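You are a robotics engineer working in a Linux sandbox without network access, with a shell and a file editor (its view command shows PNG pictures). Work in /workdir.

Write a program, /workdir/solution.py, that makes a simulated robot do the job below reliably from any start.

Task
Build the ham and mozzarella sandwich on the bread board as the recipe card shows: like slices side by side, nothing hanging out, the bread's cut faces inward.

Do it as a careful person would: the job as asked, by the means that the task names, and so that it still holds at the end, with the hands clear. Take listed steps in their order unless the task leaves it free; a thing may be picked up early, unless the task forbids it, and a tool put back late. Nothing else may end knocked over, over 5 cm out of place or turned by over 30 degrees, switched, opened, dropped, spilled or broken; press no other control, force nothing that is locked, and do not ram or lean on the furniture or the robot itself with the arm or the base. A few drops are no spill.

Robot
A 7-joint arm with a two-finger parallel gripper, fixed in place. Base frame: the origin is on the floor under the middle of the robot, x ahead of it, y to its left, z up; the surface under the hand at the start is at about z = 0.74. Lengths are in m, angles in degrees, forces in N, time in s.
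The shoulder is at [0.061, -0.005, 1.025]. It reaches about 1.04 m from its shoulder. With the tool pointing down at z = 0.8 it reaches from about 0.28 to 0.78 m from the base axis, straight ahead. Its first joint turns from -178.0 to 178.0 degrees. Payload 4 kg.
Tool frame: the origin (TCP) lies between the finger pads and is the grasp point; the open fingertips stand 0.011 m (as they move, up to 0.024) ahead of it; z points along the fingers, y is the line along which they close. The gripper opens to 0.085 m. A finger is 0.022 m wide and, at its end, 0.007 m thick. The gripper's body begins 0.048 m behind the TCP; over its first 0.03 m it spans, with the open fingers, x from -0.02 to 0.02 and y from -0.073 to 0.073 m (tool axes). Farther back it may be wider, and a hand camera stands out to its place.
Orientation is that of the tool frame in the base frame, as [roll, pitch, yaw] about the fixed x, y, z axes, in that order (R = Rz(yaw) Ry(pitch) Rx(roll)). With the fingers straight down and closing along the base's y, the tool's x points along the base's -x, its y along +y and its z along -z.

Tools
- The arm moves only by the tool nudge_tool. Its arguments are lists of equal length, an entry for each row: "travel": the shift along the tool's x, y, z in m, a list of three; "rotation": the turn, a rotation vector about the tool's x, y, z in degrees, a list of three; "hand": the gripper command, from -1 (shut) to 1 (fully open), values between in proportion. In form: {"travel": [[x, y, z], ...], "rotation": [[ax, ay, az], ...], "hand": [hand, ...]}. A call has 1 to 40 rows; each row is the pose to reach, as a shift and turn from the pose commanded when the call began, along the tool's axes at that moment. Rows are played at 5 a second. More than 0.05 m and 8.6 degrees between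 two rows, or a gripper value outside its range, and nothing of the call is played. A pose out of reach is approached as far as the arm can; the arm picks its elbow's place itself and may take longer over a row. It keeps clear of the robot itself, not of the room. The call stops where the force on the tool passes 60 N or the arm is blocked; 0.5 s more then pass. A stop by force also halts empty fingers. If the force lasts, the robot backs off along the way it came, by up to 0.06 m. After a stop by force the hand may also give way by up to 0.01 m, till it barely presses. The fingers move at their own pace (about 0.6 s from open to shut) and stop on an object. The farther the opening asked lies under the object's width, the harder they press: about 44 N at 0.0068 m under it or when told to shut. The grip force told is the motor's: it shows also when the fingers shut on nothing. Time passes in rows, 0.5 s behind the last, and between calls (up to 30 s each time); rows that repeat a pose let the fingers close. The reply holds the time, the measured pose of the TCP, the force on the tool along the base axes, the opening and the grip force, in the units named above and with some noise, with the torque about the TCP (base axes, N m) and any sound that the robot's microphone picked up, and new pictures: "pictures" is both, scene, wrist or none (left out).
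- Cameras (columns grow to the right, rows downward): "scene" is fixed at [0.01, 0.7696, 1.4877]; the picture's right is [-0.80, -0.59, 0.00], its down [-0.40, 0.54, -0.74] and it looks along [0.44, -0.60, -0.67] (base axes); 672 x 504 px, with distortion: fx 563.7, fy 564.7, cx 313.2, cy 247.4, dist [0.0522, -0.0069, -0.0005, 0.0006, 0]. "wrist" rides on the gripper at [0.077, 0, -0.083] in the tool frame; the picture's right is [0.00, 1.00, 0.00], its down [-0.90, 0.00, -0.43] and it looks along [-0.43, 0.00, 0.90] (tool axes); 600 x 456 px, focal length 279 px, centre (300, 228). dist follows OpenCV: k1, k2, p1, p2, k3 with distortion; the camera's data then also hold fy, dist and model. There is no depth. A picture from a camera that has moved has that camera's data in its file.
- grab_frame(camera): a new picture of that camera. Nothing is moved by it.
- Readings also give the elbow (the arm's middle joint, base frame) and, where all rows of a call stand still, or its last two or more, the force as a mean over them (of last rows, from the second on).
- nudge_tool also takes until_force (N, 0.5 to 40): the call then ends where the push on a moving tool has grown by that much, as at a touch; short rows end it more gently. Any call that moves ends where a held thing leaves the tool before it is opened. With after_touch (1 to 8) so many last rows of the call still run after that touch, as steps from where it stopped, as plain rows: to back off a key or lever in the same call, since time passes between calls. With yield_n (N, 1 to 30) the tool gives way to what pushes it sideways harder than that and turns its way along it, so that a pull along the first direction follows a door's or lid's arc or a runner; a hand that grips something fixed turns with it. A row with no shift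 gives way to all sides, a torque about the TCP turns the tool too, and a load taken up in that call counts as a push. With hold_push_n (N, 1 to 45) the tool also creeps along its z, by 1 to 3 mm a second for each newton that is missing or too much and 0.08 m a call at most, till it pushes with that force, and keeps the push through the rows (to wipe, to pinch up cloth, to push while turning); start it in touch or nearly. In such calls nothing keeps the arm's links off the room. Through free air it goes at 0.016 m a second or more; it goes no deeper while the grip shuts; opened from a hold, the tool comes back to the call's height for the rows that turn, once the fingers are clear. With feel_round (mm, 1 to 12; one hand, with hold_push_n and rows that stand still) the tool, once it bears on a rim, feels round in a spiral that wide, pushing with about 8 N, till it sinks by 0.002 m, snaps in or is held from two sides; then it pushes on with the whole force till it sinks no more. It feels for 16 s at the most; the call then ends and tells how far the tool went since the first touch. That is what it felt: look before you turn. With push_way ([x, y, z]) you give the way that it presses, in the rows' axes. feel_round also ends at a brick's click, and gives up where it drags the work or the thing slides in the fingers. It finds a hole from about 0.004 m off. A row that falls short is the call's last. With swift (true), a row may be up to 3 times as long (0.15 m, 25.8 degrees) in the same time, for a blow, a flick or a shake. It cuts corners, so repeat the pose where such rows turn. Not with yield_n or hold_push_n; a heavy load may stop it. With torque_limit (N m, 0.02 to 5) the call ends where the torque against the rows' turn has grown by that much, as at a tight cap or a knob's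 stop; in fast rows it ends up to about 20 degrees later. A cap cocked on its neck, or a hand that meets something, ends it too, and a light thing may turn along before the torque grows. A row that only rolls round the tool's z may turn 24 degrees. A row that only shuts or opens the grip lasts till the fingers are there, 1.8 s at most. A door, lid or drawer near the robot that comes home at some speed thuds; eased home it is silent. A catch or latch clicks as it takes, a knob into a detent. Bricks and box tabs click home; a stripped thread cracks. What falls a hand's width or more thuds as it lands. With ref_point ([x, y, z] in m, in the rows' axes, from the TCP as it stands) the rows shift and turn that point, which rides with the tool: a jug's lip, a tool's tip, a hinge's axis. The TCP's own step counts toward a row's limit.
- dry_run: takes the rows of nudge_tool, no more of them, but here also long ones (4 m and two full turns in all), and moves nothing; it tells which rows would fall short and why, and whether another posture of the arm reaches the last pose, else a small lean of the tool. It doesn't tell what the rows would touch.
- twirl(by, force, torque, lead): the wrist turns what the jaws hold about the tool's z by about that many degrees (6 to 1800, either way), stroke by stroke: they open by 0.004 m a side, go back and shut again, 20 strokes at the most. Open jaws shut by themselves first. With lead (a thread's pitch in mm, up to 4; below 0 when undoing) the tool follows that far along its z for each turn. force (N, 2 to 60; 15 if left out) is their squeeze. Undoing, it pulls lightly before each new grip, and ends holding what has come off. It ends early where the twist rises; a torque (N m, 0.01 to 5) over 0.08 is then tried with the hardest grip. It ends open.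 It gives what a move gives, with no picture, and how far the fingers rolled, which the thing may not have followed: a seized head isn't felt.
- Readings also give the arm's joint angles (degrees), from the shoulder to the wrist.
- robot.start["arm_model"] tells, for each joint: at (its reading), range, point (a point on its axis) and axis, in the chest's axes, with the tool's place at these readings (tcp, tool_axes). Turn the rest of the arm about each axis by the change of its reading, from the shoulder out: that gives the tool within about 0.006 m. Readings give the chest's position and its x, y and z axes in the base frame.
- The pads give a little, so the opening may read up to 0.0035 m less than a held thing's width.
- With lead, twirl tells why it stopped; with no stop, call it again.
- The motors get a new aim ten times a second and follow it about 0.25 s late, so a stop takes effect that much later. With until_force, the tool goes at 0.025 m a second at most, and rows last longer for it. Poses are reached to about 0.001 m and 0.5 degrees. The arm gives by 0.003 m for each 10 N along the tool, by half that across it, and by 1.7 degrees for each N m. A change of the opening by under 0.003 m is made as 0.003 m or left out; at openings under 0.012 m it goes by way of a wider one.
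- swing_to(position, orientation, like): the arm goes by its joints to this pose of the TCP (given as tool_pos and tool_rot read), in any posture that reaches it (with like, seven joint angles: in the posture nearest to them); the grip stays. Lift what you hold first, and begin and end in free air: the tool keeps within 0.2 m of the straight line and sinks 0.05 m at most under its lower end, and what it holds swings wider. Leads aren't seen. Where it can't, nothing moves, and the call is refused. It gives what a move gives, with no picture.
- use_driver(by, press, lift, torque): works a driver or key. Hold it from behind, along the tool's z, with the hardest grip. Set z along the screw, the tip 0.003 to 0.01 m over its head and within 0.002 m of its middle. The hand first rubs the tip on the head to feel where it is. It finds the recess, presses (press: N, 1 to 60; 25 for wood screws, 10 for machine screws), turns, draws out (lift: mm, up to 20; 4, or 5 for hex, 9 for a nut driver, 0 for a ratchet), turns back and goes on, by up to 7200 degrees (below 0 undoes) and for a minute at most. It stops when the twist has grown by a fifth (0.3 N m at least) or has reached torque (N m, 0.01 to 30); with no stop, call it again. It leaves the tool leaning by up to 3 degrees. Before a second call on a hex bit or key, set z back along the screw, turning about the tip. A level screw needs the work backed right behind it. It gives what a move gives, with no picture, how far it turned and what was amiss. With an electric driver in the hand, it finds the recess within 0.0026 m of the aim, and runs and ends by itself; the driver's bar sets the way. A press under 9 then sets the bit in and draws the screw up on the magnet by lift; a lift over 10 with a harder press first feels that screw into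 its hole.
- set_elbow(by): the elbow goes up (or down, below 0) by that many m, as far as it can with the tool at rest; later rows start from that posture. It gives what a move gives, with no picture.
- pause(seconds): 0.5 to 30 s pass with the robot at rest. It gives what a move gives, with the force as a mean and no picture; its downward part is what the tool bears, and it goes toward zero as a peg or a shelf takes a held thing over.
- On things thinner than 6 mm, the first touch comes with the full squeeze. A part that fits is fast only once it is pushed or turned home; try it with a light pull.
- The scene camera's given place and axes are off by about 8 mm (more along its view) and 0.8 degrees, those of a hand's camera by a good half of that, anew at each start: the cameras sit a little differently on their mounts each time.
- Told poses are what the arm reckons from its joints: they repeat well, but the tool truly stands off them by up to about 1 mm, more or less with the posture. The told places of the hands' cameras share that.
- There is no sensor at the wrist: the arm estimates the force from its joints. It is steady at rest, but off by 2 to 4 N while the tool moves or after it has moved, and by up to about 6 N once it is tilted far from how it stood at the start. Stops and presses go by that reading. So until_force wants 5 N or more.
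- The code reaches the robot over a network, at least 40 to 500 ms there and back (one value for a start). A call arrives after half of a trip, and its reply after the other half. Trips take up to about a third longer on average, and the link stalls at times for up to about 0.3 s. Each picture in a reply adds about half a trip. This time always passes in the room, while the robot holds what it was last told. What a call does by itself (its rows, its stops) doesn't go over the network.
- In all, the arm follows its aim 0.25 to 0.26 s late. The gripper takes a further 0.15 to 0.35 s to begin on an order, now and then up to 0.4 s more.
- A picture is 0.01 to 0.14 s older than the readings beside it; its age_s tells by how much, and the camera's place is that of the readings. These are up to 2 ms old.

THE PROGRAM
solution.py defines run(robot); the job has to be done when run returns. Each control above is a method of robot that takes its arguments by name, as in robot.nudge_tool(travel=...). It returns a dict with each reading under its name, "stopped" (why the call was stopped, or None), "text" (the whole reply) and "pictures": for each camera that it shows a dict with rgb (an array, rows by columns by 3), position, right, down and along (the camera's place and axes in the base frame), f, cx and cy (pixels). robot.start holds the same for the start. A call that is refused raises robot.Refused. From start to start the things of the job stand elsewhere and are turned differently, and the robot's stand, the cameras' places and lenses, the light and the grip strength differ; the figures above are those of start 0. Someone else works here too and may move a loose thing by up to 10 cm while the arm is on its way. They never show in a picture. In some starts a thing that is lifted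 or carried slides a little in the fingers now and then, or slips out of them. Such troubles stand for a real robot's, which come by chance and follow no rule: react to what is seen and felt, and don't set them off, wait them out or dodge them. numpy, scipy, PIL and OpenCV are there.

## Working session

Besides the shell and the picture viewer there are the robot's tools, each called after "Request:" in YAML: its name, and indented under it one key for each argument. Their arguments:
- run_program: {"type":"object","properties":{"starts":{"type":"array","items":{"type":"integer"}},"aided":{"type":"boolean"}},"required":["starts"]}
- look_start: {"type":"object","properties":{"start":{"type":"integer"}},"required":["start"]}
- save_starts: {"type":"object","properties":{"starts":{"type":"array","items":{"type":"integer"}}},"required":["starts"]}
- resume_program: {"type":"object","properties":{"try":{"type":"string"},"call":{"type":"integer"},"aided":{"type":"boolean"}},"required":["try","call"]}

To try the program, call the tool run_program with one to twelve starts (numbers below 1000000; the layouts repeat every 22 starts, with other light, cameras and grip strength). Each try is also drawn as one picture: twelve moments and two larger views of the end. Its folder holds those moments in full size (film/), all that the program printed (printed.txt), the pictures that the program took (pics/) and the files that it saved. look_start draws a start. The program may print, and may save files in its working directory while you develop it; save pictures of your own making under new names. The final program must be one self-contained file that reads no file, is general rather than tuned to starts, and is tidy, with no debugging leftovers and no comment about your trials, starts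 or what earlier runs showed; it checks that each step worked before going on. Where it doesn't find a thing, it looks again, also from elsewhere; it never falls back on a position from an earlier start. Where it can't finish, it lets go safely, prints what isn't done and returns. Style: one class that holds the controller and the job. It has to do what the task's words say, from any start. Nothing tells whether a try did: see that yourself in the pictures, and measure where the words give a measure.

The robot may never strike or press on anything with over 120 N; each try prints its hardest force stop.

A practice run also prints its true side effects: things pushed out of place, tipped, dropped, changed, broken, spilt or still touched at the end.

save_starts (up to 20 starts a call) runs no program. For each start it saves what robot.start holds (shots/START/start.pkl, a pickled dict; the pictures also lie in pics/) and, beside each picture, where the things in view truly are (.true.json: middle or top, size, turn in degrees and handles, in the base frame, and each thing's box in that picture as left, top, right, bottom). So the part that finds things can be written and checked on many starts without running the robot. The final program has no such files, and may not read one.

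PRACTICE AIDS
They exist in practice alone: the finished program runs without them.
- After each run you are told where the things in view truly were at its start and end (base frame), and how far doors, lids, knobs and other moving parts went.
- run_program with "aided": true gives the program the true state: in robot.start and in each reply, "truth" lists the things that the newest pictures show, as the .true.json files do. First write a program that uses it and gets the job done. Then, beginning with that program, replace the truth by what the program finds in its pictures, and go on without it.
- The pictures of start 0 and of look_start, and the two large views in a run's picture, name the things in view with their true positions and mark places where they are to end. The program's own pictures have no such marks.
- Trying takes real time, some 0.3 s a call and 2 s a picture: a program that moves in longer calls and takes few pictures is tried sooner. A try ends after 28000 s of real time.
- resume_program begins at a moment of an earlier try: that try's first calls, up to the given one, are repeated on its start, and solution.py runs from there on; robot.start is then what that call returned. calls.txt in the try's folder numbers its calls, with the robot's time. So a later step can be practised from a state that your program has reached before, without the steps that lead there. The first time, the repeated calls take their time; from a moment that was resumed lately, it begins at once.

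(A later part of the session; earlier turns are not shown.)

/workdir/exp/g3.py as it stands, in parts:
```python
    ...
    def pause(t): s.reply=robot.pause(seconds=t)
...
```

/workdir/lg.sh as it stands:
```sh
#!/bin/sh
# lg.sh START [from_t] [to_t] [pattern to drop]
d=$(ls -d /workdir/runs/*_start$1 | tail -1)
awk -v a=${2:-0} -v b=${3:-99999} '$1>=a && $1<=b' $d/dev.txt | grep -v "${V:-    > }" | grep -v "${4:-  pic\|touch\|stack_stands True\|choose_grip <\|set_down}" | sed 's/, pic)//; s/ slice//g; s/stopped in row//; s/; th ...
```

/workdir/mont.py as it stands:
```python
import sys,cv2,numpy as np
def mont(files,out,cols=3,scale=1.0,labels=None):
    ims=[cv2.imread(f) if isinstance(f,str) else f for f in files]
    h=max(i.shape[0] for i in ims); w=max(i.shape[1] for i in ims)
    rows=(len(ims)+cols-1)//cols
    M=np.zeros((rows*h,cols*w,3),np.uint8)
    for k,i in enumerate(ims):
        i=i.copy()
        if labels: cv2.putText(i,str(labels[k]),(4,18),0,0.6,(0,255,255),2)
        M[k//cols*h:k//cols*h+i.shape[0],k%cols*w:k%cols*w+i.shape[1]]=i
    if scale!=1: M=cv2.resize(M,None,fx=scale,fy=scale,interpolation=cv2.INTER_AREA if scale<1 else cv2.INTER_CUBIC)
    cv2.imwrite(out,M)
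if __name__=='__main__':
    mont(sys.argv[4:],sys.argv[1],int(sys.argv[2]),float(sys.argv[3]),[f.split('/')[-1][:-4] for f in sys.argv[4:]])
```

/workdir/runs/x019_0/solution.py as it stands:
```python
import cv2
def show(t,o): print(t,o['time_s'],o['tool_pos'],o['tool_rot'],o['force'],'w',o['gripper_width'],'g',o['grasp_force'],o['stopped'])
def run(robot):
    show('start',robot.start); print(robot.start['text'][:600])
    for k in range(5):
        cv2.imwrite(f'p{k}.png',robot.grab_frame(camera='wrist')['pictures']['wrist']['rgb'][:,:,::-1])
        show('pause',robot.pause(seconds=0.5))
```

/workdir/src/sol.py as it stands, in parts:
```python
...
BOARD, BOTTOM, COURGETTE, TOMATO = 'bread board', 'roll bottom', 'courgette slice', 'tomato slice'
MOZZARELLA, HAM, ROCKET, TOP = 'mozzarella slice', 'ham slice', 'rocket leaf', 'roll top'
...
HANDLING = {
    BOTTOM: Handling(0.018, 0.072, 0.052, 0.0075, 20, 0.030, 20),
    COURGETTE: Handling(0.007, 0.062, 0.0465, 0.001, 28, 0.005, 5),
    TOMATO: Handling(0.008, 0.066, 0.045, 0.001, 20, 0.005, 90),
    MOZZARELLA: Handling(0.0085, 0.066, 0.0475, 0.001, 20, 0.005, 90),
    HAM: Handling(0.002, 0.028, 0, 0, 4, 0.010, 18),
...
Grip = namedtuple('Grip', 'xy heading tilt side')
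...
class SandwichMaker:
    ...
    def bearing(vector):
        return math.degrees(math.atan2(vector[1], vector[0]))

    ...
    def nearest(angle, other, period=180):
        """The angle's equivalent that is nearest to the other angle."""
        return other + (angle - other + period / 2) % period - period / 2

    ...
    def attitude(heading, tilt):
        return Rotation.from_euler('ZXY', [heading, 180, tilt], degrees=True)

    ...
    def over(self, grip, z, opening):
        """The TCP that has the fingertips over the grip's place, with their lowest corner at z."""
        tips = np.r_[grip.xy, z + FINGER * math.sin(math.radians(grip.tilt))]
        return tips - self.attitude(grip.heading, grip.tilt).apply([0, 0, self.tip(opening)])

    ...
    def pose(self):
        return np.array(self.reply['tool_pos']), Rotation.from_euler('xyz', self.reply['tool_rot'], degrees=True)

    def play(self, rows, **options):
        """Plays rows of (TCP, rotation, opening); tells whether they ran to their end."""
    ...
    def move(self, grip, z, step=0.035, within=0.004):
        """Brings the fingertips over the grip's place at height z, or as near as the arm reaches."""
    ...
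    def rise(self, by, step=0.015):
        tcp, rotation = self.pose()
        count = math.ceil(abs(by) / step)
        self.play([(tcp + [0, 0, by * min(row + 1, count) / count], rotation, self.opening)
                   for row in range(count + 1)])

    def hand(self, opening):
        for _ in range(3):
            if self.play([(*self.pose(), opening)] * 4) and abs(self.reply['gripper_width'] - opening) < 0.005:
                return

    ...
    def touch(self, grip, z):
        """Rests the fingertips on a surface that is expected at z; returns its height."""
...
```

```bash
cd /workdir
cat > exp/g5.py <<'E'


def run(robot):
    s=SandwichMaker(robot); s.opening=0.062
    p,R=s.pose()
    def rd(r):
        return '%.1f/%.1f%s'%(r['gripper_width']*1000-T,r['grasp_force'],'L' if r['stopped'] else '')
    for T in np.arange(47.8,45.9,-.2):
        print('%.1f'%T,end=': ')
        for up in (3.2,3.2,3.2,12,12,12):
            s.play([(p,R,(T+12)/1000)])
            if up<12: s.play([(p,R,(T+up)/1000)])
            s.play([(p,R,T/1000)]); a=[rd(s.reply)]
            for j in range(2): s.reply=robot.pause(seconds=.5); a.append(rd(s.reply))
            print('[%s]'%' '.join(a),end=' ')
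        print()
    s.hand(.066)
E
cat src/sol.py exp/g5.py > solution.py
```

```text
(no output)
```

Request:
resume_program:
  try: "020_start7"
  call: 68

```text
start 7: the program ran to its end; ended at 547 s after 271 calls; force stops 0; side effects: none; picture: runs/025_start7/film.png
truly, at the start (base frame, m): roll bottom middle [0.491, 0.578, 0.753], turned -101.0 degrees; courgette slice middle [0.658, 0.545, 0.747], turned -101.0 degrees; tomato slice middle [0.469, -0.076, 0.748], turned -30.0 degrees; tomato slice middle [0.487, -0.182, 0.748], turned 20.0 degrees; mozzarella slice middle [0.54, -0.063, 0.749]; mozzarella slice middle [0.559, -0.17, 0.749]; ham slice middle [0.617, -0.05, 0.745], its own corners [[0.584, -0.024, 0.745], [0.595, -0.086, 0.745], [0.65, -0.078, 0.745], [0.639, -0.014, 0.745]], 100% lying open; ham slice middle [0.635, -0.157, 0.745], its own corners [[0.602, -0.129, 0.745], [0.614, -0.193, 0.745], [0.667, -0.184, 0.745], [0.657, -0.12, 0.745]], 100% lying open; rocket leaf middle [0.686, -0.039, 0.745], its own corners [[0.669, -0.017, 0.745], [0.677, -0.065, 0.745], [0.703, -0.061, 0.745], [0.695, -0.012, 0.745]], 100% lying open; rocket leaf middle [0.704, -0.145, 0.745], its own corners [[0.687, -0.123, 0.746], [0.696, -0.171, 0.746], [0.721, -0.167, 0.746], [0.713, -0.118, 0.746]], 100% lying open; roll top middle [0.575, 0.561, 0.756], turned -101.0 degrees; bread board middle [0.583, 0.237, 0.748], turned -95.0 degrees; blue platter middle [0.59, -0.11, 0.745], turned -80.0 degrees
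truly, at the end (base frame, m): roll bottom middle [0.584, 0.237, 0.765], turned -94.0 degrees; courgette slice middle [0.659, 0.548, 0.747], turned -100.0 degrees; tomato slice middle [0.469, -0.076, 0.748], turned -30.0 degrees; tomato slice middle [0.487, -0.182, 0.748], turned 20.0 degrees; mozzarella slice middle [0.54, -0.063, 0.749]; mozzarella slice middle [0.559, -0.17, 0.749]; ham slice middle [0.617, -0.05, 0.745], its own corners [[0.584, -0.024, 0.745], [0.595, -0.086, 0.745], [0.65, -0.078, 0.745], [0.639, -0.014, 0.745]], 100% lying open; ham slice middle [0.635, -0.157, 0.745], its own corners [[0.602, -0.129, 0.745], [0.614, -0.193, 0.745], [0.667, -0.184, 0.745], [0.657, -0.12, 0.745]], 100% lying open; rocket leaf middle [0.686, -0.039, 0.745], its own corners [[0.669, -0.017, 0.745], [0.677, -0.065, 0.745], [0.703, -0.061, 0.745], [0.695, -0.012, 0.745]], 100% lying open; rocket leaf middle [0.704, -0.145, 0.745], its own corners [[0.687, -0.123, 0.746], [0.696, -0.171, 0.746], [0.721, -0.167, 0.746], [0.713, -0.118, 0.746]], 100% lying open; roll top middle [0.575, 0.561, 0.756], turned -101.0 degrees; bread board middle [0.583, 0.237, 0.748], turned -95.0 degrees; blue platter middle [0.594, 0.557, 0.745], turned -101.0 degrees
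47.8: [0.3/0.0 0.3/0.0 0.3/0.1] [0.3/0.4 0.3/0.0 0.3/0.1] [0.3/0.0 0.3/0.1 0.3/0.1] [0.3/0.1 0.3/0.1 0.3/0.1] [0.3/0.0 0.3/0.6 0.3/0.5] [0.3/0.2 0.3/0.0 0.3/0.0] 
47.6: [0.5/0.4 0.5/0.0 0.5/0.0] [0.5/0.2 0.5/0.1 0.5/0.1] [0.5/0.1 0.5/0.1 0.5/0.0] [0.5/0.0 0.5/0.1 0.5/0.1] [0.5/0.1 0.5/0.1 0.5/0.1] [0.5/0.0 0.5/0.1 0.5/0.1] 
47.4: [0.1/1.1 0.1/1.2 0.1/0.7] [0.7/0.7 0.1/0.6 0.7/0.9] [0.7/0.3 0.7/0.4 0.7/0.5] [0.7/0.0 0.7/0.0 0.7/0.0] [0.7/0.2 0.7/0.0 0.7/0.1] [0.7/0.0 0.7/0.1 0.7/0.2] 
47.2: [0.3/1.6 0.3/1.0 0.3/0.7] [0.3/0.5 0.3/0.9 0.3/0.9] [0.9/0.5 0.9/0.2 0.9/0.8] [0.1/1.3 0.1/1.0 0.1/1.0] [0.3/1.0 0.3/0.5 0.3/0.5] [0.9/1.0 0.9/0.4 0.9/1.1] 
47.0: [0.3/1.2 0.3/0.7 0.3/1.2] [0.5/0.9 0.5/1.0 0.5/0.9] [1.1/0.8 1.1/0.8 1.1/0.8] [0.3/0.4 0.3/1.0 0.3/1.0] [0.5/0.8 0.5/0.9 0.5/0.7] [0.5/0.6 0.5/0.4 0.5/0.5] 
46.8: [0.5/0.9 0.5/1.3 0.5/1.6] [0.7/0.4 0.7/1.0 0.7/0.6] [1.3/0.8 1.3/1.0 0.7/1.0] [0.5/0.9 0.5/1.2 0.5/0.9] [0.7/0.7 0.7/0.8 0.7/0.5] [0.7/1.2 0.7/1.4 1.3/0.9] 
46.6: [0.7/0.9 0.7/1.0 0.7/1.1] [0.9/1.1 0.9/1.0 0.9/0.9] [0.7/2.0 0.7/1.7 0.7/1.9] [0.9/1.2 0.9/1.1 0.9/0.8] [0.7/1.8 0.7/1.5 0.7/1.1] [0.7/1.2 0.9/0.9 0.9/1.0] 
46.4: [0.9/1.0 0.9/1.8 0.9/1.6] [0.0/3.9 0.0/3.8 0.0/3.6] [1.1/0.1 0.0/0.0 0.0/0.1] [0.0/0.1 0.0/0.0 0.0/0.0] [0.0/0.1 0.0/0.1 0.0/0.1] [0.0/0.0 0.0/0.1 0.0/0.0] 
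46.2: [0.2/0.2 0.2/0.1 0.2/0.1] [0.2/0.0 0.2/0.0 0.2/0.1] [0.2/0.1 0.2/0.1 0.2/0.1] [0.2/0.0 0.2/0.1 0.2/0.1] [0.2/0.0 0.2/0.0 0.2/0.0] [0.2/0.1 0.2/0.0 0.2/0.1] 
46.0: [0.4/0.0 0.4/0.1 0.4/0.0] [0.4/0.0 0.4/0.1 0.4/0.1] [0.4/0.1 0.4/0.0 0.4/0.0] [0.4/0.0 0.4/0.1 0.4/0.1] [0.4/0.0 0.4/0.0 0.4/0.1] [0.4/0.0 0.4/0.1 0.4/0.1]
```

```bash
cd /workdir
cat > exp/g6.py <<'E'


def run(robot):
    s=SandwichMaker(robot); s.opening=0.062
    def rd(r):
        return '%.1f/%.1f%s'%(r['gripper_width']*1000-T,r['grasp_force'],'L' if r['stopped'] else '')
    def truth(name,xy):
        t=min((t for t in robot.grab_frame(camera='wrist')['truth'] if t['name']==name),key=lambda t:np.hypot(*(t['centre'][:2]-xy)))
        return t
    for name,xy,h,tilt,floor,Ts in [(COURGETTE,(.659,.5445),79,22,.7441,[47.3,47.1,46.9]),(TOP,(.575,.561),79,8,.7441,[58,57,56,55,54,53]),(BOTTOM,(.584,.237),86,0,.756,[58,57,56,55,54,53]),
            (TOMATO,(.469,-.076),4,0,.7441,[47.5,47,46.5,46,45.5]),(MOZZARELLA,(.54,-.063),100,0,.7441,[50.5,50,49.5,49,48.5,48])]:
        H=HANDLING[name]; g=Grip(np.array(xy),h,tilt,0)
        if name!=COURGETTE:
            s.rise(.07); s.opening=H.wide; s.move(g,.83); s.move(g,.79)
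        print(name)
        for T in Ts:
            print(' %.1f'%T,end=': ')
            s.move(g,floor+H.tips+.004); s.move(g,floor+H.tips+.0017,within=.0007); p,R=s.pose()
            for k in range(3):
                s.play([(p,R,H.wide)])
                s.play([(p,R,T/1000)]); a=[rd(s.reply)]
                s.reply=robot.pause(seconds=.5); a.append(rd(s.reply))
                print('[%s]'%' '.join(a),end=' ')
            s.lost_at=None
            s.move(g,floor+.05,step=.015); s.move(g._replace(xy=g.xy-[.09,0]),floor+.05,step=.03); s.move(g,floor+.05,step=.03,within=.001)
            t=truth(name,g.xy); print('held',np.round((np.array(t['centre'])-np.r_[g.xy,floor+.05-H.tips+H.height/2])*1000),t.get('tilt'),rd(s.reply),'lost' if s.lost_at is not None else '')
            s.move(g,floor+H.tips+.001,step=.01); s.hand(H.wide)
            g=g._replace(xy=np.array(truth(name,g.xy)['centre'][:2]))
    s.rise(.05)
E
cat src/sol.py exp/g6.py > solution.py
```

```text
(no output)
```

Request:
resume_program:
  try: "020_start7"
  call: 68
  aided: true

```text
start 7: the program ran to its end; ended at 886 s after 498 calls; force stops 0; side effects: none; picture: runs/026_start7/film.png
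truly, at the start (base frame, m): roll bottom middle [0.491, 0.578, 0.753], turned -101.0 degrees; courgette slice middle [0.658, 0.545, 0.747], turned -101.0 degrees; tomato slice middle [0.469, -0.076, 0.748], turned -30.0 degrees; tomato slice middle [0.487, -0.182, 0.748], turned 20.0 degrees; mozzarella slice middle [0.54, -0.063, 0.749]; mozzarella slice middle [0.559, -0.17, 0.749]; ham slice middle [0.617, -0.05, 0.745], its own corners [[0.584, -0.024, 0.745], [0.595, -0.086, 0.745], [0.65, -0.078, 0.745], [0.639, -0.014, 0.745]], 100% lying open; ham slice middle [0.635, -0.157, 0.745], its own corners [[0.602, -0.129, 0.745], [0.614, -0.193, 0.745], [0.667, -0.184, 0.745], [0.657, -0.12, 0.745]], 100% lying open; rocket leaf middle [0.686, -0.039, 0.745], its own corners [[0.669, -0.017, 0.745], [0.677, -0.065, 0.745], [0.703, -0.061, 0.745], [0.695, -0.012, 0.745]], 100% lying open; rocket leaf middle [0.704, -0.145, 0.745], its own corners [[0.687, -0.123, 0.746], [0.696, -0.171, 0.746], [0.721, -0.167, 0.746], [0.713, -0.118, 0.746]], 100% lying open; roll top middle [0.575, 0.561, 0.756], turned -101.0 degrees; bread board middle [0.583, 0.237, 0.748], turned -95.0 degrees; blue platter middle [0.59, -0.11, 0.745], turned -80.0 degrees
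truly, at the end (base frame, m): roll bottom middle [0.584, 0.238, 0.765], turned -94.0 degrees; courgette slice middle [0.659, 0.543, 0.747], turned -101.0 degrees; tomato slice middle [0.464, -0.077, 0.748], turned -26.0 degrees; tomato slice middle [0.491, -0.185, 0.748], turned 20.0 degrees; mozzarella slice middle [0.534, -0.07, 0.749]; mozzarella slice middle [0.563, -0.172, 0.749]; ham slice middle [0.62, -0.052, 0.745], its own corners [[0.587, -0.026, 0.745], [0.598, -0.088, 0.745], [0.653, -0.079, 0.745], [0.641, -0.015, 0.745]], 100% lying open; ham slice middle [0.639, -0.158, 0.745], its own corners [[0.605, -0.131, 0.745], [0.617, -0.195, 0.745], [0.671, -0.185, 0.745], [0.661, -0.121, 0.745]], 100% lying open; rocket leaf middle [0.688, -0.04, 0.745], its own corners [[0.671, -0.018, 0.745], [0.68, -0.066, 0.745], [0.706, -0.062, 0.745], [0.697, -0.013, 0.745]], 100% lying open; rocket leaf middle [0.708, -0.146, 0.745], its own corners [[0.69, -0.124, 0.746], [0.699, -0.172, 0.746], [0.724, -0.168, 0.746], [0.716, -0.119, 0.746]], 100% lying open; roll top middle [0.573, 0.564, 0.756], turned -100.0 degrees; bread board middle [0.583, 0.237, 0.748], turned -95.0 degrees; blue platter middle [0.593, -0.112, 0.745], turned -80.0 degrees; recipe card middle [0.921, 0.146, 0.873], turned -101.0 degrees
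2/1.5] [0.8/1.2 0.8/0.9] [0.8/0.5 0.8/0.1] held [ -1.  -0. -50.] 0 0.8/0.2 
 47.1: [0.2/1.5 0.4/0.9] [1.0/1.2 0.4/1.1] [1.0/0.0 1.0/0.9] held [ 0. -1.  0.] 0 1.0/0.9 
 46.9: [0.6/0.7 0.6/1.1] [0.6/0.7 1.2/0.7] [0.4/1.2 0.4/1.5] held [ 0. -1. -1.] 0 0.4/0.5 
roll top
 58.0: [0.3/0.5 0.3/0.9] [0.9/0.1 0.9/1.0] [0.9/0.3 0.9/0.4] held [  0.  -1. -49.] 0 0.9/0.1 
 57.0: [0.5/0.3L 0.5/1.0] [-7.0/7.5 0.2/1.1] [-1.1/1.5 -1.1/0.9] held [ -2.   5. -49.] 0 1.3/0.0 lost
 56.0: [-0.1/1.7 -0.1/2.0] [0.4/1.7 0.4/1.9] [-0.4/1.5 -0.4/2.5] held [  1.   0. -49.] 0 -1.2/0.0 lost
 55.0: [0.1/3.2 -0.2/2.8] [0.6/1.7 0.6/1.2] [-0.2/2.2 -0.2/2.4] held [ -1.  -2. -49.] 0 -1.3/0.1 lost
 54.0: [-0.8/3.0 -0.8/3.2] [0.8/1.8 0.8/1.9] [-0.8/3.6 -0.8/2.3] held [-2. -2. -0.] 1 -1.1/1.9 
 53.0: [-1.4/4.4 -1.4/3.9] [-0.1/5.9 -0.6/5.1] [-5.5/9.6 1.0/2.3] held [  3.  -4. -49.] 0 0.2/0.1 lost
roll bottom
 58.0: [0.9/0.0L 1.1/0.4] [0.3/0.4 0.3/0.2] [-7.2/6.9 0.9/0.3] held [-1.  1.  2.] 0 0.9/0.3 lost
 57.0: [-0.3/1.4 -0.3/1.1] [-0.6/1.7 -0.6/1.4] [-0.6/1.7 -0.6/1.2] held [0. 0. 1.] 1 -0.6/0.5 
 56.0: [0.7/0.8 0.7/1.7] [-0.4/1.7 -0.4/1.3] [-0.4/1.7 -0.4/1.5] held [0. 0. 3.] 0 -0.4/0.7 
 55.0: [-1.0/2.1 -1.0/2.2] [-0.7/2.7 -0.7/2.0] [0.9/1.4 0.9/1.8] held [0. 1. 2.] 1 0.9/1.0 
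 54.0: [-0.8/3.2 -0.8/3.4] [0.8/2.2 0.8/1.8] [-0.8/2.6 -0.8/3.3] held [ 0. -1.  2.] 0 -1.1/2.4 
 53.0: [-0.6/3.3 -0.6/3.3] [1.0/2.1 1.3/2.4] [1.0/2.7 1.0/2.3] held [0. 0. 1.] 0 1.0/1.5 
tomato slice
 47.5: [0.8/1.7 0.8/1.5] [0.0/2.7 -0.2/1.8] [0.6/1.1 0.6/1.4] held [0. 0. 2.] 3 0.0/0.6 
 47.0: [0.3/2.9 0.3/1.8] [1.1/2.3 1.1/1.8] [0.5/2.2 0.5/1.6] held [1. 0. 1.] 0 0.3/1.0 
 46.5: [0.2/3.2 -0.1/1.9] [0.8/1.6 0.8/1.5] [0.8/2.7 0.2/2.4] held [0. 0. 2.] 1 -0.1/1.0 
 46.0: [0.7/1.7L 0.4/1.1] [-0.9/2.3 -0.9/2.8] [1.3/2.5 0.7/1.0] held [ 2. -1.  1.] 2 0.7/0.7 
 45.5: [0.9/4.2 0.4/2.6] [0.9/2.3 0.9/2.2] [0.9/2.3 0.9/2.3] held [-1.  0.  1.] 1 0.4/1.8 
mozzarella slice
 50.5: [0.8/0.4 0.8/0.2] [0.8/0.2 0.8/0.2] [-1.4/2.0 -1.4/1.9] held [ 0. -5.  1.] None -1.4/1.6 
 50.0: [0.5/5.1 0.0/0.8] [0.5/1.1 0.5/0.9] [0.8/1.3 0.8/1.1] held [-1.  0.  1.] None 0.8/0.6 
 49.5: [1.0/1.4 1.0/1.8] [0.5/2.2 0.5/2.4] [1.0/1.0 1.0/0.5] held [-1.  0.  2.] None 1.0/0.4 
 49.0: [-0.9/2.9 -0.9/3.2] [0.7/2.5 0.7/2.4] [0.7/2.6 0.7/1.9] held [-1. -1.  1.] None 0.1/1.1 
 48.5: [0.6/2.1 0.6/1.7] [-1.0/2.7 -1.0/3.2] [0.6/1.8 0.6/2.2] held [-1. -1.  1.] None 0.6/1.4 
 48.0: [-0.5/5.2 -0.5/4.5] [0.3/2.4 0.3/2.1] [-0.5/3.8 -0.5/3.8] held [-1.  0.  1.] None -0.5/3.6
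```

```bash
cd /workdir
grep -n "ACCEPT <ham" runs/020_start11/dev.txt | cut -c1-40; grep -n "ACCEPT <ham" runs/020_start16/dev.txt | cut -c1-40; ./lg.sh 11 440 640 "  pic\|touch\|stack_stands True\|set_down" | grep -A40 "ACCEPT <rocket" | head -44
```

```text
305: 399.1 ACCEPT <ham slice [0.6462 0.2
341: 441.6 ACCEPT <ham slice [0.6523 0.2
306: 329.7 ACCEPT <ham slice [0.6377 0.1
342: 371.1 ACCEPT <ham slice [0.6971 0.1
 494.3 ACCEPT <rocket leaf [.6439 .2878] yaw 96 base .7998 fit .99 | true-[-1. -2.] yaw 0 z .804 op 1.0> SEAT true-[-1.1 .2] yaw 1 z .804 op 1.0
 498.8 locate (<rocket leaf [ .7781 -.0911] yaw 67 base .7443 fit 1.00 | true-[-.5 -1.2] yaw 0 z .745 op 1.0> w .0851 g .1 F -1.6
 498.8 choose_grip <G [ .7781 -.0911] h 67 t 4 s 0> w .0851 g .1 F -1.6
 511.4 lower_around (<G [ .7779 -.0912] h 67 t 4 s 0>, .7445) w .0461 g .0 F .1
 519.1 close_on True w .0192 g .1 F 1.5
 520.8 in_hand 0 w .0192 g .0 z .7773 true-[-.1 -1.2] yaw 4 z .771 op .6
 528.4 in_hand None w .0192 g .1 z .8178 true-[ 61.3 -80.8] yaw 1 z .804 op 1.0
 528.4 give_back > ()
 548.0 locate (<rocket leaf [.7247 .0018] yaw 64 base .7443 fit .98 | true-[-2.4 -5.9] yaw -9 z .753 op 1.0> w .0851 g .0 F -.7
 548.0 choose_grip <G [.7247 .0018] h 64 t 0 s 0> w .0851 g .0 F -.7
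 552.0 lower_around None w .0464 g .0 F 1.4
 557.6 locate (<rocket leaf [ .7262 -.0022] yaw 54 base .7443 fit 1.00 | true-[ 1. -2.8] yaw 0 z .753 op 1.0> w .0851 g .0 F .5
 557.6 choose_grip <G [ .7262 -.0022] h 54 t 0 s 0> w .0851 g .0 F .5
 565.7 lower_around None w .0464 g .1 F .0
 570.5 locate (<rocket leaf [ .7263 -.0019] yaw 54 base .7443 fit 1.00 | true-[ .7 -2.8] yaw -0 z .753 op 1.0> w .0851 g .0 F -2.5
 570.5 choose_grip <G [ .7263 -.0019] h 54 t 0 s 0> w .0851 g .0 F -2.5
 580.2 lower_around None w .0464 g .0 F .1
 585.0 locate (<rocket leaf [ .7264 -.0022] yaw 54 base .7443 fit 1.00 | true-[ .9 -2.6] yaw -0 z .753 op 1.0> w .0851 g .1 F .1
 585.0 choose_grip <G [ .7264 -.0022] h 54 t 0 s 0> w .0851 g .1 F .1
 593.1 lower_around None w .0464 g .0 F .9
 598.2 locate (<rocket leaf [ .7263 -.0019] yaw 54 base .7443 fit 1.00 | true-[ .7 -2.9] yaw -0 z .753 op 1.0> w .0851 g .1 F -.1
 598.2 choose_grip <G [ .7263 -.0019] h 54 t 0 s 0> w .0851 g .1 F -.1
 606.2 lower_around None w .0464 g .0 F -2.4
 611.2 locate (<rocket leaf [ .7262 -.0021] yaw 54 base .7443 fit 1.00 | true-[ .9 -2.8] yaw -0 z .753 op 1.0> w .0851 g .1 F -1.3
 611.2 choose_grip <G [ .7262 -.0021] h 54 t 0 s 0> w .0851 g .1 F -1.3
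 619.2 lower_around None w .0464 g .0 F -.6
 624.2 locate (<rocket leaf [ .7262 -.0019] yaw 55 base .7443 fit 1.00 | true-[ .7 -2.9] yaw -0 z .753 op 1.0> w .0851 g .1 F .1
 624.2 choose_grip <G [ .7262 -.0019] h 55 t 0 s 0> w .0851 g .1 F .1
 632.5 lower_around None w .0464 g .1 F .1
 637.6 locate (<rocket leaf [ .7263 -.002 ] yaw 54 base .7443 fit 1.00 | true-[ .8 -2.8] yaw -0 z .753 op 1.0> w .0851 g .0 F .1
 637.6 choose_grip <G [ .7263 -.002 ] h 54 t 0 s 0> w .0851 g .0 F .1
```

```bash
cd /workdir && ./lg.sh 16 400 700 "  pic\|touch\|stack_stands True\|set_down" | grep -A36 "ACCEPT <rocket" | head -40
```

```text
 474.6 ACCEPT <rocket leaf [.6338 .1461] yaw -6 base .7995 fit .99 | true-[1.1 1.1] yaw 0 z .804 op 1.0> SEAT true-[-.7 .6] yaw 4 z .804 op 1.0
 477.7 locate (<rocket leaf [ .6941 -.0322] yaw -0 base .7440 fit .83 | true-[4.9 .2] yaw -3 z .748 op 1.0> w .0848 g .0 F .3
 477.7 choose_grip <G [ .6941 -.0322] h -0 t 0 s 0> w .0848 g .0 F .3
 486.4 lower_around (<G [ .6956 -.0334] h -0 t 0 s 0>, .7441) w .046 g .1 F 1.3
 493.6 close_on True w .0192 g .3 F .7
 495.6 in_hand 0 w .022 g .0 z .7770 true-[1.7 6.5] yaw -1 z .747 op 1.0
 500.4 in_hand None w .022 g .0 z .8175 true-[-1. 79.5] yaw 4 z .804 op 1.0
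 500.4 give_back > ()
 514.4 locate (<rocket leaf [ .6956 -.0281] yaw 1 base .7440 fit 1.00 | true-[2.5 1.1] yaw -1 z .747 op 1.0> w .0852 g .0 F -.2
 514.4 choose_grip <G [ .6956 -.0281] h 1 t 0 s 0> w .0852 g .0 F -.2
 522.9 lower_around (<G [ .6947 -.0285] h 1 t 0 s 0>, .7440) w .0464 g .0 F 1.1
 530.4 close_on True w .0208 g .0 F 2.3
 531.8 in_hand 0 w .0212 g .0 z .7770 true-[2.2 6.8] yaw -2 z .747 op 1.0
 536.5 in_hand None w .0212 g .0 z .8175 true-[-.5 79.8] yaw 4 z .804 op 1.0
 536.5 give_back > ()
 550.3 locate (<rocket leaf [ .6971 -.0306] yaw -3 base .7440 fit 1.00 | true-[1.8 .7] yaw -1 z .748 op 1.0> w .0852 g .0 F 1.3
 550.3 choose_grip <G [ .6971 -.0306] h -3 t 0 s 0> w .0852 g .0 F 1.3
 557.6 lower_around (<G [ .6962 -.031 ] h -3 t 0 s 0>, .7440) w .0464 g .3 F 2.3
 561.1 close_on True w .02 g .2 F .2
 562.6 in_hand 0 w .02 g .1 z .7770 true-[1.8 3.1] yaw 7 z .747 op 1.0
 567.1 in_hand None w .02 g .1 z .8175 true-[-1.3 79. ] yaw 4 z .804 op 1.0
 567.1 give_back > ()
 579.8 locate (<rocket leaf [ .6954 -.0283] yaw 3 base .7440 fit .92 | true-[1.7 1.2] yaw 0 z .747 op 1.0> w .0852 g .0 F 1.4
 579.8 choose_grip <G [ .6954 -.0283] h 3 t 0 s 0> w .0852 g .0 F 1.4
 587.1 lower_around (<G [ .6954 -.0284] h 3 t 0 s 0>, .7439) w .0464 g .1 F .9
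 589.8 close_on True w .0196 g .6 F 2.2
 591.3 in_hand 0 w .0192 g .0 z .7770 true-[2.4 .8] yaw -1 z .747 op 1.0
 596.0 in_hand None w .0192 g .0 z .8175 true-[-.8 79.3] yaw 4 z .804 op 1.0
 596.0 give_back > ()
 608.4 locate (<rocket leaf [ .6958 -.0282] yaw 3 base .7440 fit .89 | true-[2.2 1.1] yaw -1 z .747 op 1.0> w .0852 g .0 F .1
 608.4 choose_grip <G [ .6958 -.0282] h 3 t 0 s 0> w .0852 g .0 F .1
 615.8 lower_around (<G [ .6955 -.0284] h 3 t 0 s 0>, .7440) w .0464 g .2 F 2.8
 619.3 close_on True w .0204 g .0 F 4.3
 620.8 in_hand 0 w .0204 g .0 z .7770 true-[.6 4.5] yaw -0 z .747 op 1.0
 625.5 in_hand None w .0204 g .1 z .8175 true-[-.4 79.3] yaw 4 z .804 op 1.0
 625.5 give_back > ()
 638.0 locate (<rocket leaf [ .6945 -.0263] yaw 3 base .7440 fit .85 | true-[1.6 1.2] yaw -0 z .747 op 1.0> w .0852 g .0 F .3
```

```bash
cd /workdir && ./lg.sh 16 370 475 "  pic\|touch\|stack_stands True\|set_down" | head -30; python3 - <<'E'
import json,cv2,numpy as np
from mont import mont
ims=[];lab=[]
for st,t0,t1 in ((11,495,560),(16,372,400),(16,475,532)):
    d=f'runs/020_start{st}'
    for l in open(d+'/log.jsonl'):
        x=json.loads(l)
        if t0<x['t']<t1:
            ims.append(cv2.imread(f'{d}/w{x["k"]:03d}.png')[130:400,150:450]); lab.append(f'{st} {x["t"]:.0f} {x["tag"][:12]}')
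mont(ims[:24],'my/a.png',6,1,lab[:24])
E
```

```text
 371.1 locate (<ham [.6971 .1362] yaw 169 base .7975 fit .79 | true-[-.9 0. ] yaw 0 z .799 op 1.0> w .0852 g .0 F -.5
 371.1 ACCEPT <ham [.6971 .1362] yaw 169 base .7975 fit .79 | true-[-.9 0. ] yaw 0 z .799 op 1.0> SEAT true-[-1.7 .2] yaw -1 z .799 op 1.0
 374.5 locate (<rocket leaf [ .7945 -.2111] yaw 92 base .7440 fit 1.00 | true-[ .1 -.5] yaw 0 z .745 op 1.0> w .0852 g .1 F .3
 374.5 choose_grip None w .0852 g .1 F .3
 374.5 push_nearer > (<rocket leaf [ .7945 -.2111] yaw 92 base .7440 fit 1.00 | true-[ .1 -.5] yaw 0 z .745 op 1.0>)
 391.4 locate (<rocket leaf [ .7195 -.2146] yaw 94 base .7440 fit 1.00 | true-[ .6 -.5] yaw 0 z .745 op 1.0> w .0848 g .0 F 1.3
 391.4 choose_grip <G [ .7195 -.2146] h 274 t 0 s 0> w .0848 g .0 F 1.3
 400.4 lower_around (<G [ .7194 -.2137] h 274 t 0 s 0>, .7442) w .046 g .0 F .8
 403.6 close_on True w .0216 g .1 F .0
 405.1 in_hand 0 w .0216 g .0 z .7770 true-[ .6 -.3] yaw 0 z .785 op .89
 411.6 in_hand None w .0216 g .1 z .8175 true-[ 94. -85.8] yaw 7 z .748 op 1.0
 411.6 give_back > ()
 427.8 locate (<rocket leaf [ .7904 -.1027] yaw 92 base .7440 fit 1.00 | true-[-.3 -.6] yaw -0 z .745 op 1.0> w .0852 g .1 F .9
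 427.8 choose_grip None w .0852 g .1 F .9
 427.8 push_nearer > (<rocket leaf [ .7904 -.1027] yaw 92 base .7440 fit 1.00 | true-[-.3 -.6] yaw -0 z .745 op 1.0>)
 444.3 locate (<rocket leaf [ .7407 -.1054] yaw 94 base .7440 fit 1.00 | true-[ .3 -.4] yaw -0 z .745 op 1.0> w .0852 g .1 F 1.5
 444.3 choose_grip <G [ .7407 -.1054] h 274 t 0 s 0> w .0852 g .1 F 1.5
 453.5 lower_around (<G [ .7405 -.1046] h 274 t 0 s 0>, .7440) w .0464 g .4 F 5.0
 455.9 close_on True w .0172 g .9 F 4.6
 457.3 in_hand 0 w .0168 g .1 z .7770 true-[1.2 .4] yaw 0 z .785 op .79
 464.1 in_hand 0 w .0168 g .2 z .8175 true-[ 1. -.5] yaw 3 z .828 op .79
 474.6 locate (<rocket leaf [.6338 .1461] yaw -6 base .7995 fit .99 | true-[1.1 1.1] yaw 0 z .804 op 1.0> w .0848 g .0 F .8
 474.6 ACCEPT <rocket leaf [.6338 .1461] yaw -6 base .7995 fit .99 | true-[1.1 1.1] yaw 0 z .804 op 1.0> SEAT true-[-.7 .6] yaw 4 z .804 op 1.0
```

View /workdir/my/a.png

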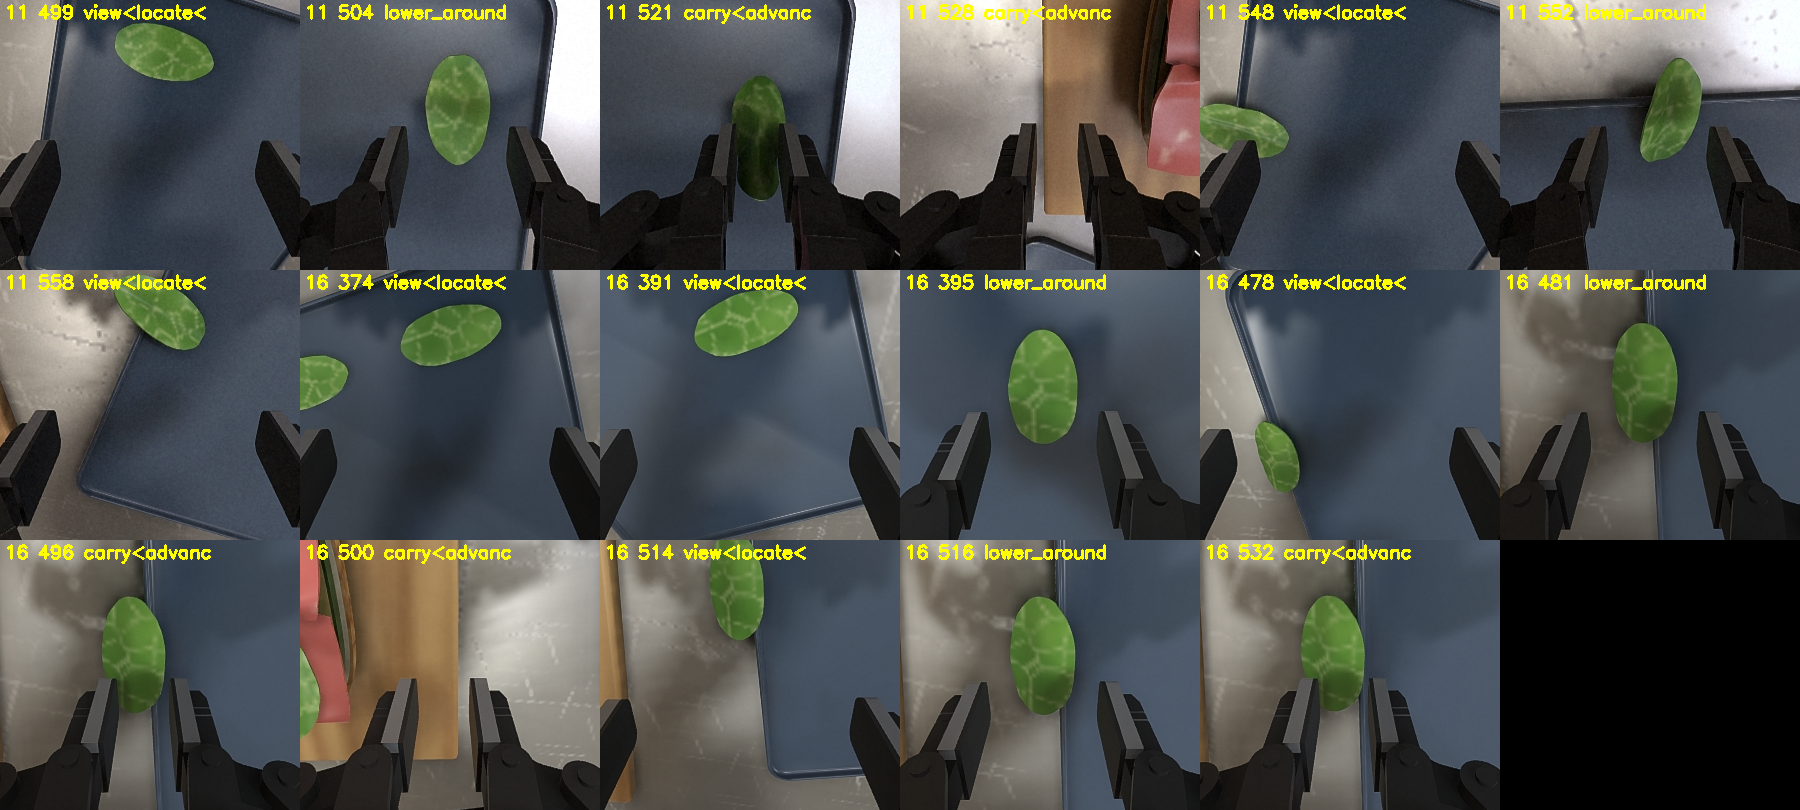

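```bash
cd /workdir && cat > exp/r1.py <<'E'


CASES=[((.686,-.039),.014),((.704,-.145),.009)]
def run(robot):
    s=SandwichMaker(robot); s.opening=0.062; k=[0]
    def truth(xy,tag,z=0):
        o=robot.grab_frame(camera='wrist'); cv2.imwrite('r%02d.png'%k[0],o['pictures']['wrist']['rgb'][:,:,::-1]); k[0]+=1
        t=min((t for t in o['truth'] if t['name']==ROCKET),key=lambda t:np.hypot(*(t['centre'][:2]-xy)))
        q=np.array(t['own_corners'])
        print(' ',tag,np.round((t['centre']-np.r_[xy,z])*1000),'corners z',np.round((q[:,2]-z)*1000),'sides',np.round(np.linalg.norm(q-np.roll(q,1,0),axis=1)*1000),t.get('lies_open'),'w',s.reply['gripper_width'],s.reply['grasp_force'])
        return t
    s.rise(.1)
    for i,(xy,narrow) in enumerate(CASES):
        g=Grip(np.array(xy),100,0,0)
        for rep in range(2):
            print('CASE',narrow,rep)
            s.opening=.046; s.move(g,.82); base=.756 if rep else .7441; s.move(g,base+.025,within=.001)
            floor=s.touch(g,base); R=s.attitude(g.heading,0)
            ws=np.repeat(np.linspace(.046,narrow,6),[1,1,1,1,1,3])
            s.play([(s.over(g,floor-.0003,w),R,w) for w in ws])
            s.move(g,floor+.035,step=.015); truth(g.xy,'lifted',floor+.035)
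            g2=Grip(np.array([.53+.11*i,.21+.05*rep]),85,0,0)
            s.move(g2._replace(xy=np.array([.6,.1]),heading=20),.81,step=.045); s.move(g2,.81,step=.045,within=.001); truth(g2.xy,'carried',.81)
            s.move(g2,.758,step=.01); s.hand(.046); s.rise(.04); t=truth(g2.xy,'laid',.756)
            s.reply=robot.pause(seconds=5); t=truth(g2.xy,'later',.756)
            q=np.array(t['own_corners']); e=max([q[1]-q[0],q[2]-q[1]],key=np.linalg.norm)
            g=Grip(np.array(t['centre'][:2]),s.nearest(s.bearing(e),85),0,0)
    s.rise(.05)
E
cat src/sol.py exp/r1.py > solution.py
```

```text
(no output)
```

Request:
resume_program:
  try: "020_start7"
  call: 68
  aided: true

```text
start 7: the program ran to its end; ended at 317 s after 74 calls; force stops 0; side effects: none; picture: runs/027_start7/film.png
truly, at the start (base frame, m): roll bottom middle [0.491, 0.578, 0.753], turned -101.0 degrees; courgette slice middle [0.658, 0.545, 0.747], turned -101.0 degrees; tomato slice middle [0.469, -0.076, 0.748], turned -30.0 degrees; tomato slice middle [0.487, -0.182, 0.748], turned 20.0 degrees; mozzarella slice middle [0.54, -0.063, 0.749]; mozzarella slice middle [0.559, -0.17, 0.749]; ham slice middle [0.617, -0.05, 0.745], its own corners [[0.584, -0.024, 0.745], [0.595, -0.086, 0.745], [0.65, -0.078, 0.745], [0.639, -0.014, 0.745]], 100% lying open; ham slice middle [0.635, -0.157, 0.745], its own corners [[0.602, -0.129, 0.745], [0.614, -0.193, 0.745], [0.667, -0.184, 0.745], [0.657, -0.12, 0.745]], 100% lying open; rocket leaf middle [0.686, -0.039, 0.745], its own corners [[0.669, -0.017, 0.745], [0.677, -0.065, 0.745], [0.703, -0.061, 0.745], [0.695, -0.012, 0.745]], 100% lying open; rocket leaf middle [0.704, -0.145, 0.745], its own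 corners [[0.687, -0.123, 0.746], [0.696, -0.171, 0.746], [0.721, -0.167, 0.746], [0.713, -0.118, 0.746]], 100% lying open; roll top middle [0.575, 0.561, 0.756], turned -101.0 degrees; bread board middle [0.583, 0.237, 0.748], turned -95.0 degrees; blue platter middle [0.59, -0.11, 0.745], turned -80.0 degrees
truly, at the end (base frame, m): roll bottom middle [0.572, 0.247, 0.765], turned -97.0 degrees; courgette slice middle [0.658, 0.545, 0.747], turned -101.0 degrees; mozzarella slice middle [0.54, -0.063, 0.749]; mozzarella slice middle [0.559, -0.17, 0.749]; ham slice middle [0.617, -0.05, 0.745], its own corners [[0.584, -0.024, 0.745], [0.595, -0.086, 0.745], [0.65, -0.078, 0.745], [0.639, -0.014, 0.745]], 100% lying open; ham slice middle [0.635, -0.157, 0.745], its own corners [[0.602, -0.129, 0.745], [0.614, -0.193, 0.745], [0.667, -0.184, 0.745], [0.657, -0.12, 0.745]], 100% lying open; rocket leaf middle [0.528, 0.26, 0.762], its own corners [[0.52, 0.285, 0.761], [0.516, 0.237, 0.76], [0.537, 0.235, 0.759], [0.541, 0.284, 0.76]], 100% lying open; rocket leaf middle [0.64, 0.26, 0.764], its own corners [[0.633, 0.286, 0.762], [0.628, 0.238, 0.762], [0.646, 0.235, 0.763], [0.653, 0.283, 0.762]], 94% lying open; roll top middle [0.575, 0.561, 0.756], turned -101.0 degrees; bread board middle [0.583, 0.237, 0.748], turned -95.0 degrees; recipe card middle [0.921, 0.146, 0.873], turned -101.0 degrees; blue platter middle [0.594, 0.557, 0.745], turned -101.0 degrees; blue platter middle [0.59, -0.11, 0.745], turned -80.0 degrees
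CASE 0.014 0
  lifted [-1.  1.  9.] corners z [9. 6. 5. 8.] sides [13. 48. 13. 49.] 0.66 w 0.0111 0.1
  carried [-1.  1.  9.] corners z [8. 6. 6. 8.] sides [13. 48. 14. 49.] 0.66 w 0.0111 0.1
  laid [0. 1. 6.] corners z [5. 4. 3. 4.] sides [22. 49. 22. 50.] 1.0 w 0.0464 0.1
  later [0. 1. 6.] corners z [5. 4. 3. 4.] sides [22. 49. 22. 50.] 1.0 w 0.0464 0.0
CASE 0.014 1
  lifted [ 1. -1.  8.] corners z [6. 5. 4. 6.] sides [13. 48. 13. 48.] 0.57 w 0.0105 0.0
  carried [0. 1. 7.] corners z [4. 5. 4. 4.] sides [13. 48. 13. 49.] 0.55 w 0.0105 0.1
  laid [-2.  0.  6.] corners z [5. 4. 3. 4.] sides [21. 48. 21. 49.] 1.0 w 0.0464 0.0
  later [-2.  0.  6.] corners z [5. 4. 3. 4.] sides [21. 48. 21. 49.] 1.0 w 0.0464 0.1
CASE 0.009 0
  lifted [1. 1. 8.] corners z [4. 8. 7. 3.] sides [12. 48. 11. 46.] 0.52 w 0.0057 0.0
  carried [1. 1. 8.] corners z [2. 8. 6. 3.] sides [12. 48. 10. 47.] 0.5 w 0.0057 0.0
  laid [0. 1. 8.] corners z [6. 6. 7. 6.] sides [20. 48. 18. 48.] 0.94 w 0.0456 0.1
  later [0. 1. 8.] corners z [6. 6. 7. 6.] sides [20. 48. 18. 48.] 0.94 w 0.0456 0.1
CASE 0.009 1
  lifted [ 0. -1.  7.] corners z [4. 4. 6. 5.] sides [11. 48. 12. 47.] 0.52 w 0.0067 0.0
  carried [ 0. -1.  8.] corners z [4. 6. 5. 5.] sides [11. 48. 12. 47.] 0.59 w 0.0067 0.1
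  laid [0. 0. 8.] corners z [6. 6. 7. 6.] sides [20. 48. 18. 49.] 0.94 w 0.0456 0.1
  later [0. 0. 8.] corners z [6. 6. 7. 6.] sides [20. 48. 18. 49.] 0.94 w 0.0456 0.0
```

```bash
cd /workdir && python3 - <<'E'
import cv2
from mont import mont
ks=[0,1,2,4,6,8,9,10,12,14]
mont([cv2.resize(cv2.imread(f'runs/027_start7/r{k:02d}.png')[150:380,210:390],None,fx=1.6,fy=1.6,interpolation=cv2.INTER_CUBIC) for k in ks],'my/a.png',5,1,list(map(str,ks)))
E
ls runs/020_start0 runs/020_start0/film | head -30 | tr '\n' ' '
```

```text
runs/020_start0: calls.txt dev.txt film film.png log.jsonl pics printed.txt solution.py w000.png w001.png w002.png w003.png w004.png w005.png w006.png w007.png w008.png w009.png w010.png w011.png w012.png w013.png w014.png w015.png w016.png w017.png w018.png w019.png w020.png 
```

View /workdir/my/a.png

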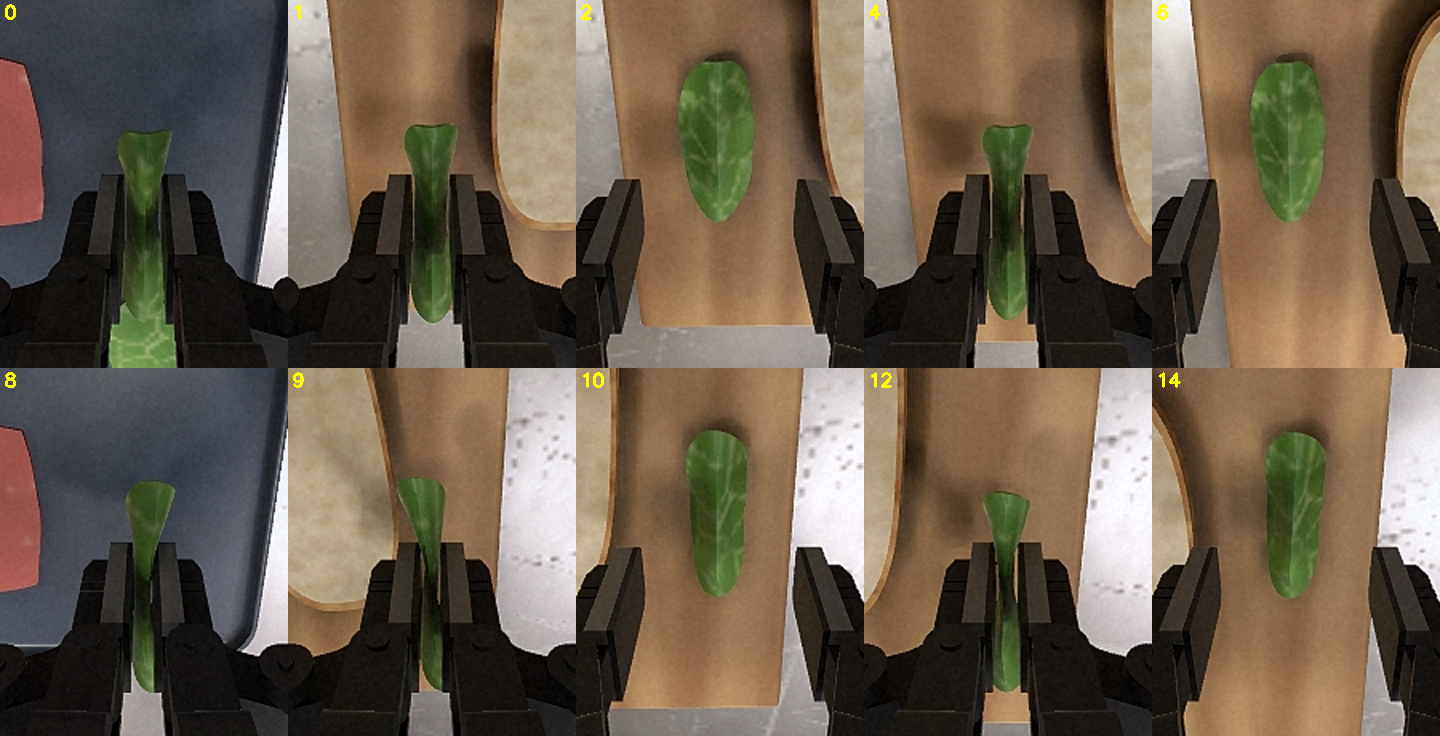

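```bash
cd /workdir && V=zzz ./lg.sh 2 150 215 | grep -A12 "cmd 45.0 w 46.0" | head -16; for s in 0 2 4; do echo == $s; grep -c . runs/020_start$s/dev.txt; ./lg.sh $s 0 999 "  pic\|touch\|stack_stands True\|choose_grip <\|set_down\|locate\|ACCEPT\|in_hand 0\|close_on True\|lower_around (\|survey" | head -20; done
```

```text
 162.6 > hand<close_on<advance 4 miss [-.1 0. .1] F 1.7 cmd 45.0 w 46.0 g 1.2
 164.4 > hand<close_on<advance 4 miss [0. 0. 0.] F 1.1 cmd 53.0 w 53.6 g .1
 166.6 > hand<close_on<advance 4 miss [ .2 0. -.2] F 3.2 cmd 44.0 w 44.4 g 7.0
 166.6 close_on True w .0444 g 7.0 F 3.2
 167.6 > move<carry<advance 4 miss [-.5 -.6 -8.3] F .8 cmd 44.0 w 44.0 g .2
 167.6 STOP move<carry<advance 3: left the tool [.3712, -.1044, .7912] [.7, .3, .8] .044 .2
 168.6 > move<carry<advance 2 miss [-0. .2 .6] F 2.0 cmd 44.0 w 44.0 g .0
 168.6 in_hand .0122 w .044 g .0 z .7778 true-[-.6 -.6] yaw 0 z .748 tilt 0
 170.9 > move<carry<advance 8 miss [-.4 -0. -.5] F 2.2 cmd 44.0 w 44.0 g .0
 172.1 > move<carry<advance 3 miss [-.1 .1 -.1] F .5 cmd 44.0 w 44.0 g .1
 173.9 > move<carry<advance 6 miss [.8 .1 .3] F .9 cmd 44.0 w 44.0 g .1
 173.9 in_hand None w .044 g .1 z .7998 true-[ 215.1 -182.7] yaw 0 z .748 tilt 0
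 173.9 give_back > ()
--
 187.8 > hand<close_on<advance 4 miss [0. .1 .1] F -.7 cmd 45.0 w 46.0 g 1.6
 187.8 close_on True w .046 g 1.6 F -.7
== 0
453
 73.4 calibrate True [-2.9 -2.1 -2.1] [ .01 -.26 .44] table .7400184427617134
 318.7 close_on False w .0 g 35.7 F 3.9
 456.1 STOP hand<close_on<advance 4: left the tool [.5377, .5346, .7659] [.1, .0, -1.1] .0568 5.2
== 2
473
 73.7 calibrate True [ 5.4 -.2 -7.4] [-.04 -.31 -.14] table .7398184427617133
 167.6 STOP move<carry<advance 3: left the tool [.3712, -.1044, .7912] [.7, .3, .8] .044 .2
 173.9 in_hand None w .044 g .1 z .7998 true-[ 215.1 -182.7] yaw 0 z .748 tilt 0
 173.9 give_back > ()
 448.6 lower_around None w .074 g .1 F 1.2
== 4
613
 76.4 calibrate True [ 2.8 -2.3 2.8] [.39 .14 .14] table .7403184427617133
 112.5 choose_grip None w .0853 g .1 F -.2
 112.5 slide_nearer > (<courgette [.6949 .5312] yaw 89 base .7443 fit 1.00 | true-[.8 .9] yaw -0 z .747 tilt 0>
 153.9 stack_stands False w .0467 g 2.2 F -1.5
 153.9 give_back > ()
 165.9 review > ()
 194.2 stack_stands False w .0467 g 1.7 F .3
 194.2 give_back > ()
 207.2 review > ()
 261.4 STOP hand<close_on<advance 4: left the tool [.5386, -.038, .7669] [.4, .9, .2] .0455 2.1
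 407.7 in_hand None w .002 g 41.4 z .8718 true-[-1.9 -2. ] yaw 2 z .854 op .29
 407.7 give_back > ()
 617.3 choose_grip None w .0853 g .0 F -1.2
 617.3 slide_nearer > (<roll top [.6102 .532 ] yaw 90 base .7443 fit 1.00 | true-[1. 1.2] yaw -1 z .756 tilt 0>
```

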